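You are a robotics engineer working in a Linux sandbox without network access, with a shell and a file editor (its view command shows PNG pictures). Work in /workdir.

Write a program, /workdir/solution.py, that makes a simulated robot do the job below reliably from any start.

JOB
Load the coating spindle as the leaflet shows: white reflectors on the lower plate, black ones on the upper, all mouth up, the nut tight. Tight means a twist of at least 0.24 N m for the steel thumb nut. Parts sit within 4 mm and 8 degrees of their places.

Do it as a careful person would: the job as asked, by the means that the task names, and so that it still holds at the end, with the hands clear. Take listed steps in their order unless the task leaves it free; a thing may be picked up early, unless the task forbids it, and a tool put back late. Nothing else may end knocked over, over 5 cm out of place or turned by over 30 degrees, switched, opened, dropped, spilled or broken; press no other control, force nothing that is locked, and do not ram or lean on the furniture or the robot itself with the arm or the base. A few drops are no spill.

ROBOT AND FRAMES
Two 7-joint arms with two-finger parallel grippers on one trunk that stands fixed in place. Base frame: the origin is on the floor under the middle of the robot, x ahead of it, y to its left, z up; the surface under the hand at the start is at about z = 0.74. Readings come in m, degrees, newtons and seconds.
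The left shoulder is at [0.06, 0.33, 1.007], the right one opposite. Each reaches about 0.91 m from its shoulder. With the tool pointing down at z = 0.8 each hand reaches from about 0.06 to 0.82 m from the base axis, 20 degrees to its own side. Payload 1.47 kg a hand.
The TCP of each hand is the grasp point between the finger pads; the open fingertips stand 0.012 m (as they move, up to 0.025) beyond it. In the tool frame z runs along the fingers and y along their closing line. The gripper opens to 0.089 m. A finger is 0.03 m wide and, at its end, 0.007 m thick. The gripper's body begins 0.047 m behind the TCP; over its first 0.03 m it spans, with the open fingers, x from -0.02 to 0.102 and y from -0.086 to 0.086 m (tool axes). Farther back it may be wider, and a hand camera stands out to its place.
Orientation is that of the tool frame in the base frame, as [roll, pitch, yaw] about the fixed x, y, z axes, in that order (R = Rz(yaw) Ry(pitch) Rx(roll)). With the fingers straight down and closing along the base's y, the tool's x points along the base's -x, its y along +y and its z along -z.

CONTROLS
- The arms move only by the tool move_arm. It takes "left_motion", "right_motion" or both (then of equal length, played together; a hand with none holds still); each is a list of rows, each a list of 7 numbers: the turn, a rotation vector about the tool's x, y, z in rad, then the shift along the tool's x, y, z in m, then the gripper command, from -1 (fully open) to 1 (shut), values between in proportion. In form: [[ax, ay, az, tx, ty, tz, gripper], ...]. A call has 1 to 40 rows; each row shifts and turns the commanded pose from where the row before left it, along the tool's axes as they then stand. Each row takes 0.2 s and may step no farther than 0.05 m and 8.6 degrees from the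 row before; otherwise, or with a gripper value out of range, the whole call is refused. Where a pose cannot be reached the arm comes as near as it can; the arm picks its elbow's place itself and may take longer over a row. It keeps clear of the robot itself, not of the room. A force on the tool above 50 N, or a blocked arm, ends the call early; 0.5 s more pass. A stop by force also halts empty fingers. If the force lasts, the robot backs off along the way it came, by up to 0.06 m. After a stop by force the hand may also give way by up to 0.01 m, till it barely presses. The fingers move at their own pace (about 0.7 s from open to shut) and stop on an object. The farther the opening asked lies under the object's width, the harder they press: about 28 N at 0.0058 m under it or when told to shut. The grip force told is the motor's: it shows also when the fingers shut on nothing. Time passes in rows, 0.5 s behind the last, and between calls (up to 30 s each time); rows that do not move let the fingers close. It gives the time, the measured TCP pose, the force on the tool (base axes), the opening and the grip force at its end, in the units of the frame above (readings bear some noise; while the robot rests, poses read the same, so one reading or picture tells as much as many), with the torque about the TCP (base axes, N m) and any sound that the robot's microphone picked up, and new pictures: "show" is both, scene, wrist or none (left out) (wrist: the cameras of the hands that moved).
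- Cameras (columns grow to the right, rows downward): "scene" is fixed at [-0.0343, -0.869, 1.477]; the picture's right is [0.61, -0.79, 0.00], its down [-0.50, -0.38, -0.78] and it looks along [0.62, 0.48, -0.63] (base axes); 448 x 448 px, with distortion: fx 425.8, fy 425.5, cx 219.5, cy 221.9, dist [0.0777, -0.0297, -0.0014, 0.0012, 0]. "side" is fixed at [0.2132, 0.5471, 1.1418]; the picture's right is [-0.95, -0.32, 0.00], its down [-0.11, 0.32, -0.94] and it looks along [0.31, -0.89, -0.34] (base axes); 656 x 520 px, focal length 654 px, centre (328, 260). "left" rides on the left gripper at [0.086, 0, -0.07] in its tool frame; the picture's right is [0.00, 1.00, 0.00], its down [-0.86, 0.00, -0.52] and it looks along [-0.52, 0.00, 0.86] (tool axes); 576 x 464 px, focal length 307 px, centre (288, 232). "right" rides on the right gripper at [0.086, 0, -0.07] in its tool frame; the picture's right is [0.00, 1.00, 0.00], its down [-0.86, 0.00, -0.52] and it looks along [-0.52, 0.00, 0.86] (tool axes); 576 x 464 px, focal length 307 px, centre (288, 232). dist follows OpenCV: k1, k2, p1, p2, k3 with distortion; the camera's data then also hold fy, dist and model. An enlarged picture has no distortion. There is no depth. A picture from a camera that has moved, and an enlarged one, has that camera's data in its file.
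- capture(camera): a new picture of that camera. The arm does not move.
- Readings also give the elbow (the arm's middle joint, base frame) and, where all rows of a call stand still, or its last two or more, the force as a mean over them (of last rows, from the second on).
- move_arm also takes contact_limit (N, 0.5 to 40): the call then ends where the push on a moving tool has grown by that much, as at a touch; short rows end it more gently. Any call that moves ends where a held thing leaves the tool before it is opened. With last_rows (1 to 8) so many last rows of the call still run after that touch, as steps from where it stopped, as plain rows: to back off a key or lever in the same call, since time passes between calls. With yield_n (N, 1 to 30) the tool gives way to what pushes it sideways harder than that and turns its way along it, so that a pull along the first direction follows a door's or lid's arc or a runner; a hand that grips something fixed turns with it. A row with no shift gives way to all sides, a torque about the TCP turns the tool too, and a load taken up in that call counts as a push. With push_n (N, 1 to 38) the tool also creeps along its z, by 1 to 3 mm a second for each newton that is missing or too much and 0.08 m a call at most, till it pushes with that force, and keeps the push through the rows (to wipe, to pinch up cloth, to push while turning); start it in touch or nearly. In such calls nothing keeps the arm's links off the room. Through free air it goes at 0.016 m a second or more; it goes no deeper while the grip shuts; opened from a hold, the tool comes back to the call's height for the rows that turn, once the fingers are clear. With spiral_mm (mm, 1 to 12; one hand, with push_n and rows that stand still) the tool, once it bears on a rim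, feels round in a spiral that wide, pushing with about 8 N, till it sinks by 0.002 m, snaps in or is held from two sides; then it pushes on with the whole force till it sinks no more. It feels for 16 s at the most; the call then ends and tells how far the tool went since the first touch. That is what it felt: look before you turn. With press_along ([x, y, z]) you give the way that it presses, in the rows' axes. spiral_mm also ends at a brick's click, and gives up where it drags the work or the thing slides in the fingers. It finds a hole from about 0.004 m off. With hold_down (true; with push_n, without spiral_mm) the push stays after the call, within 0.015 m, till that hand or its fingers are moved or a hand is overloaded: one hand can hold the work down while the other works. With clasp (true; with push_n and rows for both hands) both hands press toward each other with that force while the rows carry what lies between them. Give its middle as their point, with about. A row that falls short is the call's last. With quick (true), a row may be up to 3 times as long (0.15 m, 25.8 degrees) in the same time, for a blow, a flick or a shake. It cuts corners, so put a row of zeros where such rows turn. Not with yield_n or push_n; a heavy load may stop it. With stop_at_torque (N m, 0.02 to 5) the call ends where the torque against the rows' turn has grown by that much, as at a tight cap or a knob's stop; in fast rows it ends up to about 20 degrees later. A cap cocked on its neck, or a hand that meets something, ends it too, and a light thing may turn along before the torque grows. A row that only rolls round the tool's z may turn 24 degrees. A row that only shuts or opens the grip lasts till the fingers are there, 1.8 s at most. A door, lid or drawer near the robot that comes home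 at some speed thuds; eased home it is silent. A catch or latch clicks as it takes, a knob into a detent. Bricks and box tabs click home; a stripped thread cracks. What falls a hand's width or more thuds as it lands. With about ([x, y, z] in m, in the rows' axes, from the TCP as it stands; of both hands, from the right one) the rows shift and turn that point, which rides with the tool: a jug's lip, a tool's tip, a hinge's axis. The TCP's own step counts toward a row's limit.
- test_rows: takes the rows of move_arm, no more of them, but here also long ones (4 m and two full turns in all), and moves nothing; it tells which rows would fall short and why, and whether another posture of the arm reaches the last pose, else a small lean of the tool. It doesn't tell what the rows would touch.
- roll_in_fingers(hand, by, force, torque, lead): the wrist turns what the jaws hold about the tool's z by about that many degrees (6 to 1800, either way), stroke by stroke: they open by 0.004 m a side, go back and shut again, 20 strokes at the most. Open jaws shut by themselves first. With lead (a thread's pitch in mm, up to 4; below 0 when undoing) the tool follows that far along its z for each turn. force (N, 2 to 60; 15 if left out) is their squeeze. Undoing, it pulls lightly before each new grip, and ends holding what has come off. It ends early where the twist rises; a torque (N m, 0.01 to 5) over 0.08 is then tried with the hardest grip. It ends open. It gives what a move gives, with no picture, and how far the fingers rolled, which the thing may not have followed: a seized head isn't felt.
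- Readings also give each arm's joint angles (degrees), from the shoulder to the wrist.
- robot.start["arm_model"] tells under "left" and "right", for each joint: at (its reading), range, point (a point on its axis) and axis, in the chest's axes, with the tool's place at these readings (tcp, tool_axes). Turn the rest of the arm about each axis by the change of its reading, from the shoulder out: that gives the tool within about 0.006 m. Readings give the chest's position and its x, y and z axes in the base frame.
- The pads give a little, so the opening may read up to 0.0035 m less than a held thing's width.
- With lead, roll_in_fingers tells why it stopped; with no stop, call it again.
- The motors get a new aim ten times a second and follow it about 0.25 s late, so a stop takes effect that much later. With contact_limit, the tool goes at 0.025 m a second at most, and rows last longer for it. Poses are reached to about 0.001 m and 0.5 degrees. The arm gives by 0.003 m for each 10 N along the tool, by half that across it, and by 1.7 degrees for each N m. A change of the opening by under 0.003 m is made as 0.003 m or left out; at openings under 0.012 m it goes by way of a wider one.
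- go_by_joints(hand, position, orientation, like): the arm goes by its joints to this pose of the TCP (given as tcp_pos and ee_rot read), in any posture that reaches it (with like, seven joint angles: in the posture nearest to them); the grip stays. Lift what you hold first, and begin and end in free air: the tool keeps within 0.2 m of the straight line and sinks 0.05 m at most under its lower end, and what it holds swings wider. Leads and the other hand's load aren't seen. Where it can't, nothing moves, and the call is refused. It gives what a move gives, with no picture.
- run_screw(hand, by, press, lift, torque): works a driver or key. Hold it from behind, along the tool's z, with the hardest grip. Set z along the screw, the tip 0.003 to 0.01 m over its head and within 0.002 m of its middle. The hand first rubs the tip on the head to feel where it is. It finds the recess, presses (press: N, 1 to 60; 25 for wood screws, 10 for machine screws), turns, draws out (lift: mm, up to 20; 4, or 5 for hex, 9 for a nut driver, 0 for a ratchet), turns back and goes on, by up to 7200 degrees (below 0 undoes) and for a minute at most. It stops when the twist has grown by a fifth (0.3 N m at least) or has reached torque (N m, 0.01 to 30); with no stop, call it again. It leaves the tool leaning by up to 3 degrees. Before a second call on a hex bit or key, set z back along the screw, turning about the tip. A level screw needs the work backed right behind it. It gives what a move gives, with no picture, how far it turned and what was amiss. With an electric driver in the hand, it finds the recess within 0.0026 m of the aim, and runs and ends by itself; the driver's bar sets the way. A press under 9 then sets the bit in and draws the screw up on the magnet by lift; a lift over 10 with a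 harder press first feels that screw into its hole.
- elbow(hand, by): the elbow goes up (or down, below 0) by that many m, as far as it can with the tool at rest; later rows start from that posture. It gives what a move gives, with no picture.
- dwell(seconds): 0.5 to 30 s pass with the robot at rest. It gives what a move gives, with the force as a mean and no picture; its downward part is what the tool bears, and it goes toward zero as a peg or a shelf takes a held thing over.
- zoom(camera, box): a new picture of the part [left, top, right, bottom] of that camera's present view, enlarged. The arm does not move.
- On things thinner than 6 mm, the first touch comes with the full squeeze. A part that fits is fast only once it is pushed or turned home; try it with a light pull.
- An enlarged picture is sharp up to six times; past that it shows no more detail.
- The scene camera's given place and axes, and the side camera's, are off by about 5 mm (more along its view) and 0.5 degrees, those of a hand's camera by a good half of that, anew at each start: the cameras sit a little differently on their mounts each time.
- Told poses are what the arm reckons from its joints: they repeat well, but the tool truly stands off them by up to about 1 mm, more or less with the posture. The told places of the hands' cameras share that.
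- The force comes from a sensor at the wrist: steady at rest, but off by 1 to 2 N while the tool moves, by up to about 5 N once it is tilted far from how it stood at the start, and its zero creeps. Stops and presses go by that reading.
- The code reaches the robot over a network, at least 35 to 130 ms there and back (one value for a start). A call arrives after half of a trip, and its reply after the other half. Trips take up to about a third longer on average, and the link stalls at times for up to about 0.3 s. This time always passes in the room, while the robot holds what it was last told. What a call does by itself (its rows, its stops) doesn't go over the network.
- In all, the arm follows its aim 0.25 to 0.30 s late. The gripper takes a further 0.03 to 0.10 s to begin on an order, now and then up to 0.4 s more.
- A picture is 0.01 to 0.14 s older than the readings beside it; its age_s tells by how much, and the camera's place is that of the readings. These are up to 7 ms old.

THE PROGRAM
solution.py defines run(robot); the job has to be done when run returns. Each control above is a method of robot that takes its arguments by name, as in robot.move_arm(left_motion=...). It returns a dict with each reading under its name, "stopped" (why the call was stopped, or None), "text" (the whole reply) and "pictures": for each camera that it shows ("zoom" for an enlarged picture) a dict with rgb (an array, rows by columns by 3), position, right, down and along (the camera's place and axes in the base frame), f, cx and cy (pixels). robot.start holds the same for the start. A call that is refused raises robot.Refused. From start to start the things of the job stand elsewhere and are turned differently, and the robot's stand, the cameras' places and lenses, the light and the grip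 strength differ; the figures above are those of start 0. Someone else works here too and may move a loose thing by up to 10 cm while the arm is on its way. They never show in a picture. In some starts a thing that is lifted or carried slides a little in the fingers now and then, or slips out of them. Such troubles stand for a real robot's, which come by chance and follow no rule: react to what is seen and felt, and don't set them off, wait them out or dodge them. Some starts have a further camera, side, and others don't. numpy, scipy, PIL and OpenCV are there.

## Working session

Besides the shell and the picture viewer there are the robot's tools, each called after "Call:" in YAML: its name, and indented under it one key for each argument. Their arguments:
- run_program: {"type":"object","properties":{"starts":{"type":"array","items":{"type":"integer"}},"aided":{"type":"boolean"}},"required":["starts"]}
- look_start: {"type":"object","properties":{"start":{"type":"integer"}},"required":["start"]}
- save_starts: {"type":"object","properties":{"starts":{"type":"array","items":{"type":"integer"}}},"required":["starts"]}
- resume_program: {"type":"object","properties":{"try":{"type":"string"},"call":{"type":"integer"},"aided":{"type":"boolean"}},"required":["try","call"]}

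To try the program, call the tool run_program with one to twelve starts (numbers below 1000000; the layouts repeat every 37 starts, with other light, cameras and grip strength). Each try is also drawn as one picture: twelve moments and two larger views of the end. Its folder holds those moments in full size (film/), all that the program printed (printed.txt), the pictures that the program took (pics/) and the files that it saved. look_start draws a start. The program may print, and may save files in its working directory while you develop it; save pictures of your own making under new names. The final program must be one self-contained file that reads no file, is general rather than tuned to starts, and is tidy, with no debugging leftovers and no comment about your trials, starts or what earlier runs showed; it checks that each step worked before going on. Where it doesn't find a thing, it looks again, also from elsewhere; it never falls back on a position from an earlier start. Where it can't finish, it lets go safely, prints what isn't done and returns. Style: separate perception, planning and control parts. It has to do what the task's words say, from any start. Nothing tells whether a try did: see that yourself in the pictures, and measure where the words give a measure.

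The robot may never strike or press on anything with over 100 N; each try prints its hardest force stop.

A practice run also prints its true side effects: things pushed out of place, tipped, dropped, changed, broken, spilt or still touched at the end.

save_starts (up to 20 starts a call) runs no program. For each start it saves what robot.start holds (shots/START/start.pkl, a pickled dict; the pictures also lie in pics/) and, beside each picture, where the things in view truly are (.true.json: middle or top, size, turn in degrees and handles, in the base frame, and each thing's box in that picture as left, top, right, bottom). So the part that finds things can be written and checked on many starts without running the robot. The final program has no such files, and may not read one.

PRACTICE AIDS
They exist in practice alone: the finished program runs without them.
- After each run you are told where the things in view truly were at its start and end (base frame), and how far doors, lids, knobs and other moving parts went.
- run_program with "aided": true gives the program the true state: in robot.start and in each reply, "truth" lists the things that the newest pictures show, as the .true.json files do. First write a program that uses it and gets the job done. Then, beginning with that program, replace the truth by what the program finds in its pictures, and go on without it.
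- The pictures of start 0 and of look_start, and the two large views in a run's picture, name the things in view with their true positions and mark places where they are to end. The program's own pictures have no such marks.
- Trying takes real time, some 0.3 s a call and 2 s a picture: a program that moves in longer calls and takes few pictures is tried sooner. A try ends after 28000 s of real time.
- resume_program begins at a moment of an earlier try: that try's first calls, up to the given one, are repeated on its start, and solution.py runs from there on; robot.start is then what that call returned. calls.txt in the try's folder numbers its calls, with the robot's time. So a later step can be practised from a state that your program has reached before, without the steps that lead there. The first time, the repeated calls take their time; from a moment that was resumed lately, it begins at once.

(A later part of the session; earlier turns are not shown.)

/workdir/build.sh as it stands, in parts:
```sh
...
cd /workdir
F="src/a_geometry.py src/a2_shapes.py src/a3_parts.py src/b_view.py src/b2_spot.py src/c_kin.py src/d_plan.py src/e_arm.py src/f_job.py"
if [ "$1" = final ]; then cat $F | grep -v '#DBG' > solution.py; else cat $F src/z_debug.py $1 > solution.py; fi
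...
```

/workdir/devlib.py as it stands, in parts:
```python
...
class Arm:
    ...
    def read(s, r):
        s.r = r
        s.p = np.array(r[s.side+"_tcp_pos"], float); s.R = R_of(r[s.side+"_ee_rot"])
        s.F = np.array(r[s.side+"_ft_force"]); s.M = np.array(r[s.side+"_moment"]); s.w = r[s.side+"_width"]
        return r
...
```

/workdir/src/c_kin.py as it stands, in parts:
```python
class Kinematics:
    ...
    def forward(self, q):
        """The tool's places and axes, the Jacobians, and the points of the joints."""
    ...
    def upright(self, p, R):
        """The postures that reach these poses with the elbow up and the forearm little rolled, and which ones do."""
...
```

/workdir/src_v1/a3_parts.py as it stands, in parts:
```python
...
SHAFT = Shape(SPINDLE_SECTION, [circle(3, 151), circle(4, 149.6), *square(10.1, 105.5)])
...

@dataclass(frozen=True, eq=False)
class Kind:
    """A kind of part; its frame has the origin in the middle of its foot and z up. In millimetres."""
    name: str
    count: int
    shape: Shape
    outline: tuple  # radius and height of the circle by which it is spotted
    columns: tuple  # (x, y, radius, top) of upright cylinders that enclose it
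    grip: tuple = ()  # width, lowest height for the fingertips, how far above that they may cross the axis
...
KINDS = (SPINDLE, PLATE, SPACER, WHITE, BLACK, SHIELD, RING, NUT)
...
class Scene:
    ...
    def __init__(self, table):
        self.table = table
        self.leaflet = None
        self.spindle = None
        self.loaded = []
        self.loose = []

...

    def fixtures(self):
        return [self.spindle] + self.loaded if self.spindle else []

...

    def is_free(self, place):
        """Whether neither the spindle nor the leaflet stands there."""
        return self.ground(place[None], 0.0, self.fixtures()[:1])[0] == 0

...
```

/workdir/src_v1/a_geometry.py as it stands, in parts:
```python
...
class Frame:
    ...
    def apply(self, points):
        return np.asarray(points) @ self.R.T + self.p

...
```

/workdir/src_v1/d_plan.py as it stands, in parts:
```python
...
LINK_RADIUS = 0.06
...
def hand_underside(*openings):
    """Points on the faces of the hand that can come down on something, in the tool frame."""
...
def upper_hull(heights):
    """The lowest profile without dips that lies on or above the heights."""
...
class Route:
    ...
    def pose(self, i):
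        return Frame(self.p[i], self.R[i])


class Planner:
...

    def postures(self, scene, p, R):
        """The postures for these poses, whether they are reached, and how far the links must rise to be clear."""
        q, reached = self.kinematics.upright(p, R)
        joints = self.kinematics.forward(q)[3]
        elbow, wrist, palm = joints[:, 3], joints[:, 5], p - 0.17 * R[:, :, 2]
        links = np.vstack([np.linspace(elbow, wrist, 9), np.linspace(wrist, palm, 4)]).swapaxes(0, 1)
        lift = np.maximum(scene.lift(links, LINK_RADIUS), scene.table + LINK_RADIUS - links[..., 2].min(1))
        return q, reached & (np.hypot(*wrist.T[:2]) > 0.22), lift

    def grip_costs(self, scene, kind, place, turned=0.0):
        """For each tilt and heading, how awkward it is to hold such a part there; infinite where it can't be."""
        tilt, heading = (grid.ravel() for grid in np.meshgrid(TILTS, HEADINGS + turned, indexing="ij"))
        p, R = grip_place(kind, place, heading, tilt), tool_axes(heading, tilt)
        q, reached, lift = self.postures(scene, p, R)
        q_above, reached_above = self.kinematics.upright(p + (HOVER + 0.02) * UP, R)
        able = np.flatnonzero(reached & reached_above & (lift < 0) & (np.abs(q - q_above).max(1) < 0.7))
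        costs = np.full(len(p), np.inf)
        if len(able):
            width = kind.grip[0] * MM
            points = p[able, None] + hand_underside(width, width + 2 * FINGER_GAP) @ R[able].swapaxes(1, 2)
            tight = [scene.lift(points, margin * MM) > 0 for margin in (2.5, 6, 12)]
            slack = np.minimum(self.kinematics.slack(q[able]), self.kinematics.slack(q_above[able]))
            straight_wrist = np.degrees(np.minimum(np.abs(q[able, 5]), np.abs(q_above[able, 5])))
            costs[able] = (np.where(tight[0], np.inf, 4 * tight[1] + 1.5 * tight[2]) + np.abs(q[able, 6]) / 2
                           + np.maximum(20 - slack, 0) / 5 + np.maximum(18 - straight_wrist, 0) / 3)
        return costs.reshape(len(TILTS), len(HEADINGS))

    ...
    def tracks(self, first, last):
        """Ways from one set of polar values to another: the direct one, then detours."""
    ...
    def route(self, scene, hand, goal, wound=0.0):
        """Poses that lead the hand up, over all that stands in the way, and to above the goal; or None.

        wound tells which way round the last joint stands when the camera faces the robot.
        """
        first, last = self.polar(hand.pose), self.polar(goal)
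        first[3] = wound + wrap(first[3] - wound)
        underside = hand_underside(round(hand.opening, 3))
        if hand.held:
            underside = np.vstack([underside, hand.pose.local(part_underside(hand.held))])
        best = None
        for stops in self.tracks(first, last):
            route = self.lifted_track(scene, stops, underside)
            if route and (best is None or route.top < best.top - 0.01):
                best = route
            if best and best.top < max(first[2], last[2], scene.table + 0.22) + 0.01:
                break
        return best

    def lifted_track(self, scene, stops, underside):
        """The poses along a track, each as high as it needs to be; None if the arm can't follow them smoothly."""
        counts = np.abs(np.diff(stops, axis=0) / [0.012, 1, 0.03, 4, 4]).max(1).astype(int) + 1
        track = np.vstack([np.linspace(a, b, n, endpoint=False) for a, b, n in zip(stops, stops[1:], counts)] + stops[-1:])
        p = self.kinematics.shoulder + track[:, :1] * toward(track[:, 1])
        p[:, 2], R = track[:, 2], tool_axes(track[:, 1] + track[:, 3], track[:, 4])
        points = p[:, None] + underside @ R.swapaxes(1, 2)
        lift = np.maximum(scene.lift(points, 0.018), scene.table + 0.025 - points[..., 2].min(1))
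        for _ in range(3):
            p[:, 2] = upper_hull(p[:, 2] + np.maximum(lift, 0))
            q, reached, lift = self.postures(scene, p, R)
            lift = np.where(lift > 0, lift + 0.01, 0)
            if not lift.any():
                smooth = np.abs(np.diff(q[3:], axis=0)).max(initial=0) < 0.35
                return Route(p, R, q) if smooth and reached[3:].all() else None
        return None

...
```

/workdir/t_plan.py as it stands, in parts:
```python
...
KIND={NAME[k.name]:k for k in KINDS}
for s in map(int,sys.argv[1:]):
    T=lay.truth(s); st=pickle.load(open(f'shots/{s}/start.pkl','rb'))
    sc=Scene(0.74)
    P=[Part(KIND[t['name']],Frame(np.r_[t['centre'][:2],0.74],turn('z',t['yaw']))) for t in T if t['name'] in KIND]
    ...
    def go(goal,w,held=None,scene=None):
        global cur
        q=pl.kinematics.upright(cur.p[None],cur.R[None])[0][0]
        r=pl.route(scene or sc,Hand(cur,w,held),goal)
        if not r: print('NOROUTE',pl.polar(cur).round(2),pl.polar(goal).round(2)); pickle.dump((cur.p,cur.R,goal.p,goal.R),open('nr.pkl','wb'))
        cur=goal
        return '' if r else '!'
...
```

```bash
cd /workdir && python3 - <<'EOF'
s=open('src/d_plan.py').read()
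s=s.replace('''@dataclass
class Route:
    """Tool poses close after one another, with the arm's postures."""
    p: np.ndarray
    R: np.ndarray
    q: np.ndarray
''','''@dataclass
class Route:
    """Tool poses close after one another, with the arm's postures and the points that ride with the tool."""
    p: np.ndarray
    R: np.ndarray
    q: np.ndarray
    underside: np.ndarray
''')
old=s[s.index("    def postures("):s.index("    def grip_costs(")]
new='''    def link_lift(self, scene, q):
        """How far the forearm and the wrist must rise in these postures to be clear."""
        p, R, _, joints = self.kinematics.forward(q)
        elbow, wrist, palm = joints[:, 3], joints[:, 5], p - 0.17 * R[:, :, 2]
        links = np.vstack([np.linspace(elbow, wrist, 9), np.linspace(wrist, palm, 4)]).swapaxes(0, 1)
        return np.maximum(scene.lift(links, LINK_RADIUS), scene.table + LINK_RADIUS - links[..., 2].min(1))

    def postures(self, scene, p, R):
        """The postures for these poses, whether they are reached, and how far the links must rise to be clear."""
        q, reached = self.kinematics.upright(p, R)
        off_the_trunk = np.hypot(*self.kinematics.forward(q)[3][:, 5, :2].T) > 0.22
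        return q, reached & off_the_trunk, self.link_lift(scene, q)

    def has_room(self, scene, pose, *openings):
        """Whether the hand reaches the pose and stands clear there."""
        _, reached, lift = self.postures(scene, pose.p[None], pose.R[None])
        points = pose.apply(hand_underside(*openings))
        return reached[0] and lift[0] < 0 and scene.lift(points, 1.5 * MM) < 0 and points[:, 2].min() > scene.table

'''
s=s.replace(old,new)
old=s[s.index("        points = p[:, None] + underside @ R.swapaxes(1, 2)\n"):]
new='''        lift = scene.lift_over_all(p[:, None] + underside @ R.swapaxes(1, 2), 0.018)
        for _ in range(3):
            p[:, 2] = upper_hull(p[:, 2] + np.maximum(lift, 0))
            q, reached, lift = self.postures(scene, p, R)
            lift = np.where(lift > 0, lift + 0.01, 0)
            if not lift.any():
                reached[0] = True
                route = Route(p[reached], R[reached], q[reached], underside)
                return route if reached[-1] and self.can_follow(scene, route) else None
        return None

    def can_follow(self, scene, route):
        at = 0
        while at is not None and at < len(route.q) - 1:
            at = self.leg_end(scene, route, at, route.q[at])
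        return at is not None

    def leg_end(self, scene, route, first, joints):
        """The farthest pose of the route that an even move of the joints reaches with room to spare, or None."""
        levers = np.array([0.8, 0.8, 0.45, 0.6, 0.25, 0.25, 0.12])
        for last in np.unique(np.linspace(first + 1, len(route.q) - 1, 8).round().astype(int))[::-1]:
            count = int(np.linalg.norm(levers * (route.q[last] - joints)) / 0.015) + 3
            q = np.linspace(joints, route.q[last], count)[1:-1]
            p, R, _, _ = self.kinematics.forward(q)
            points = p[:, None] + route.underside @ R.swapaxes(1, 2)
            if scene.lift_over_all(points, 0.012).max() < 0 and self.link_lift(scene, q).max() < 0.005:
                return last
        return None
'''
s=s.replace(old,new)
s=s.replace("None if the arm can't follow them smoothly","None if the arm can't follow them")
open('src/d_plan.py','w').write(s)

s=open('src/a3_parts.py').read()
s=s.replace('''        self.table = table
        self.leaflet = None
''','''        self.table = table
        self.unseen = SHAFT.height  # how high things may stand that aren't known yet
        self.leaflet = None
''')
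s=s.replace('''    def is_free(self, place):''','''    def lift_over_all(self, points, margin):
        """The same, also counting things that may stand anywhere unseen."""
        return np.maximum(self.lift(points, margin), self.table + self.unseen + margin - points[..., 2].min(-1))

    def is_free(self, place):''')
s=s.replace('''    def fixtures(self):''','''    def missing(self):
        """The kinds of which fewer parts are known than the leaflet asks for."""
        return [kind for kind in KINDS[1:] if sum(part.kind is kind for part in self.loose + self.loaded) < kind.count]

    def fixtures(self):''')
open('src/a3_parts.py','w').write(s)
EOF
sed -i 's/    sc=Scene(0.74)/    sc=Scene(0.74); sc.unseen=0.033/' t_plan.py
sed -i "s/        cur=goal$/        cur=goal\n        if r:\n            at=0; n=0\n            while at<len(r.q)-1: at=pl.leg_end(scene or sc,r,at,r.q[at]); n+=1\n            LEGS.append(n)/; s/^for s in map(int/LEGS=[]\nfor s in map(int/" t_plan.py; echo "print(np.bincount(LEGS))" >> t_plan.py
(python3 t_plan.py $(seq 0 18) > p1.txt & python3 t_plan.py $(seq 19 36) > p2.txt; wait; cat p1.txt p2.txt | grep -E "NOROUTE|FAIL|HX|^\[|^(27|29|1|21) ")
```

```text
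1 7s H R:bla15(1) tie35(9) bra35(9) whi0(2) whi0(2) whi0(2) whi44(12) tie15(6) bra0(6) bla0(2) bla0(2) bla0(2) bla0(2) shi0(6) lot15(7) R:thu15(1) thu0(6)
NOROUTE [ 0.54 -6.06  0.82 -8.94 44.  ] [0.42 8.4  0.83 6.6  0.  ]
NOROUTE [ 0.54 -6.06  0.82 -8.94 44.  ] [ 0.43  1.48  0.83 -1.48  0.  ]
[  0 139 226 153  58   8   3   2   1]
NOROUTE [ 0.54 -6.07  0.82 -8.93 44.  ] [ 0.52 17.06  0.83 -2.06  0.  ]
21 7s tie35(9) bra35(9) whi0(2) whi0(2) whi0(2) whi25(3) tie15(6) bra0(6) bla0(2) bla0(2) bla0(2) bla15(2) shi0(6) lot0(6) R:thu52(11) thu0(6)
NOROUTE [ 0.54 -6.04  0.82 -8.96 44.  ] [ 0.41 -8.22  0.83 -6.78 -0.  ]
NOROUTE [  0.56 -11.32   0.9   -3.68  15.  ] [ 0.44 -8.18  0.83 -6.82 35.  ]
27 7s tie35(9) bra35(10) whi0(2) whi0(2) whi0(2) whi0(2) tie15(6) bra15(7) bla0(2) bla0(2) bla0(2) bla25(3) shi0(6) lot15(6) R:thu!35(4) thu0(6)
29 6s tie35(9) bra35(9) whi0(2) whi0(2) whi0(2) whi0(3) tie15(6) bra0(6) bla0(2) bla0(2) bla0(2) bla15(2) shi0(6) lot44(9) R:thu25(2) thu0(6)
[  0 150 216 132  49   9   0   2   1]
```

```bash
cd /workdir && python3 - <<'EOF'
s=open('src/d_plan.py').read()
old=s[s.index("        best = None\n        for stops in self.tracks"):s.index("    def lifted_track(")]
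new='''        for margin in (0.02, 0.05):
            best = None
            for stops in self.tracks(first, last):
                route = self.lifted_track(scene, stops, underside, margin)
                if route and (best is None or route.top < best.top - 0.01):
                    best = route
                if best and best.top < max(first[2], last[2], scene.table + 0.2 + margin) + 0.01:
                    break
            if best:
                return best
        return None

'''
s=s.replace(old,new)
s=s.replace("def lifted_track(self, scene, stops, underside):","def lifted_track(self, scene, stops, underside, margin):")
s=s.replace("R.swapaxes(1, 2), 0.018)","R.swapaxes(1, 2), margin)")
open('src/d_plan.py','w').write(s)
EOF
(python3 t_plan.py $(seq 0 18) > p1.txt & python3 t_plan.py $(seq 19 36) > p2.txt; wait; cat p1.txt p2.txt | grep -E "NOROUTE|FAIL|HX|^\[|^(27|29|1|21) ")
```

```text
1 7s H R:bla15(1) tie35(9) bra35(9) whi0(2) whi0(2) whi0(2) whi44(12) tie15(6) bra0(6) bla0(2) bla0(2) bla0(2) bla0(2) shi0(6) lot15(7) R:thu15(1) thu0(6)
[  0 186 239 145  17   2   2   1]
21 6s tie35(9) bra35(9) whi0(2) whi0(2) whi0(2) whi25(3) tie15(6) bra0(6) bla0(2) bla0(2) bla0(2) bla15(2) shi0(6) lot0(6) R:thu52(11) thu0(6)
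27 6s tie35(9) bra35(10) whi0(2) whi0(2) whi0(2) whi0(2) tie15(6) bra15(7) bla0(2) bla0(2) bla0(2) bla25(3) shi0(6) lot15(6) R:thu35(4) thu0(6)
29 5s tie35(9) bra35(9) whi0(2) whi0(2) whi0(2) whi0(3) tie15(6) bra0(6) bla0(2) bla0(2) bla0(2) bla15(2) shi0(6) lot44(9) R:thu25(2) thu0(6)
[  0 188 229 127  15   1   1   1]
```

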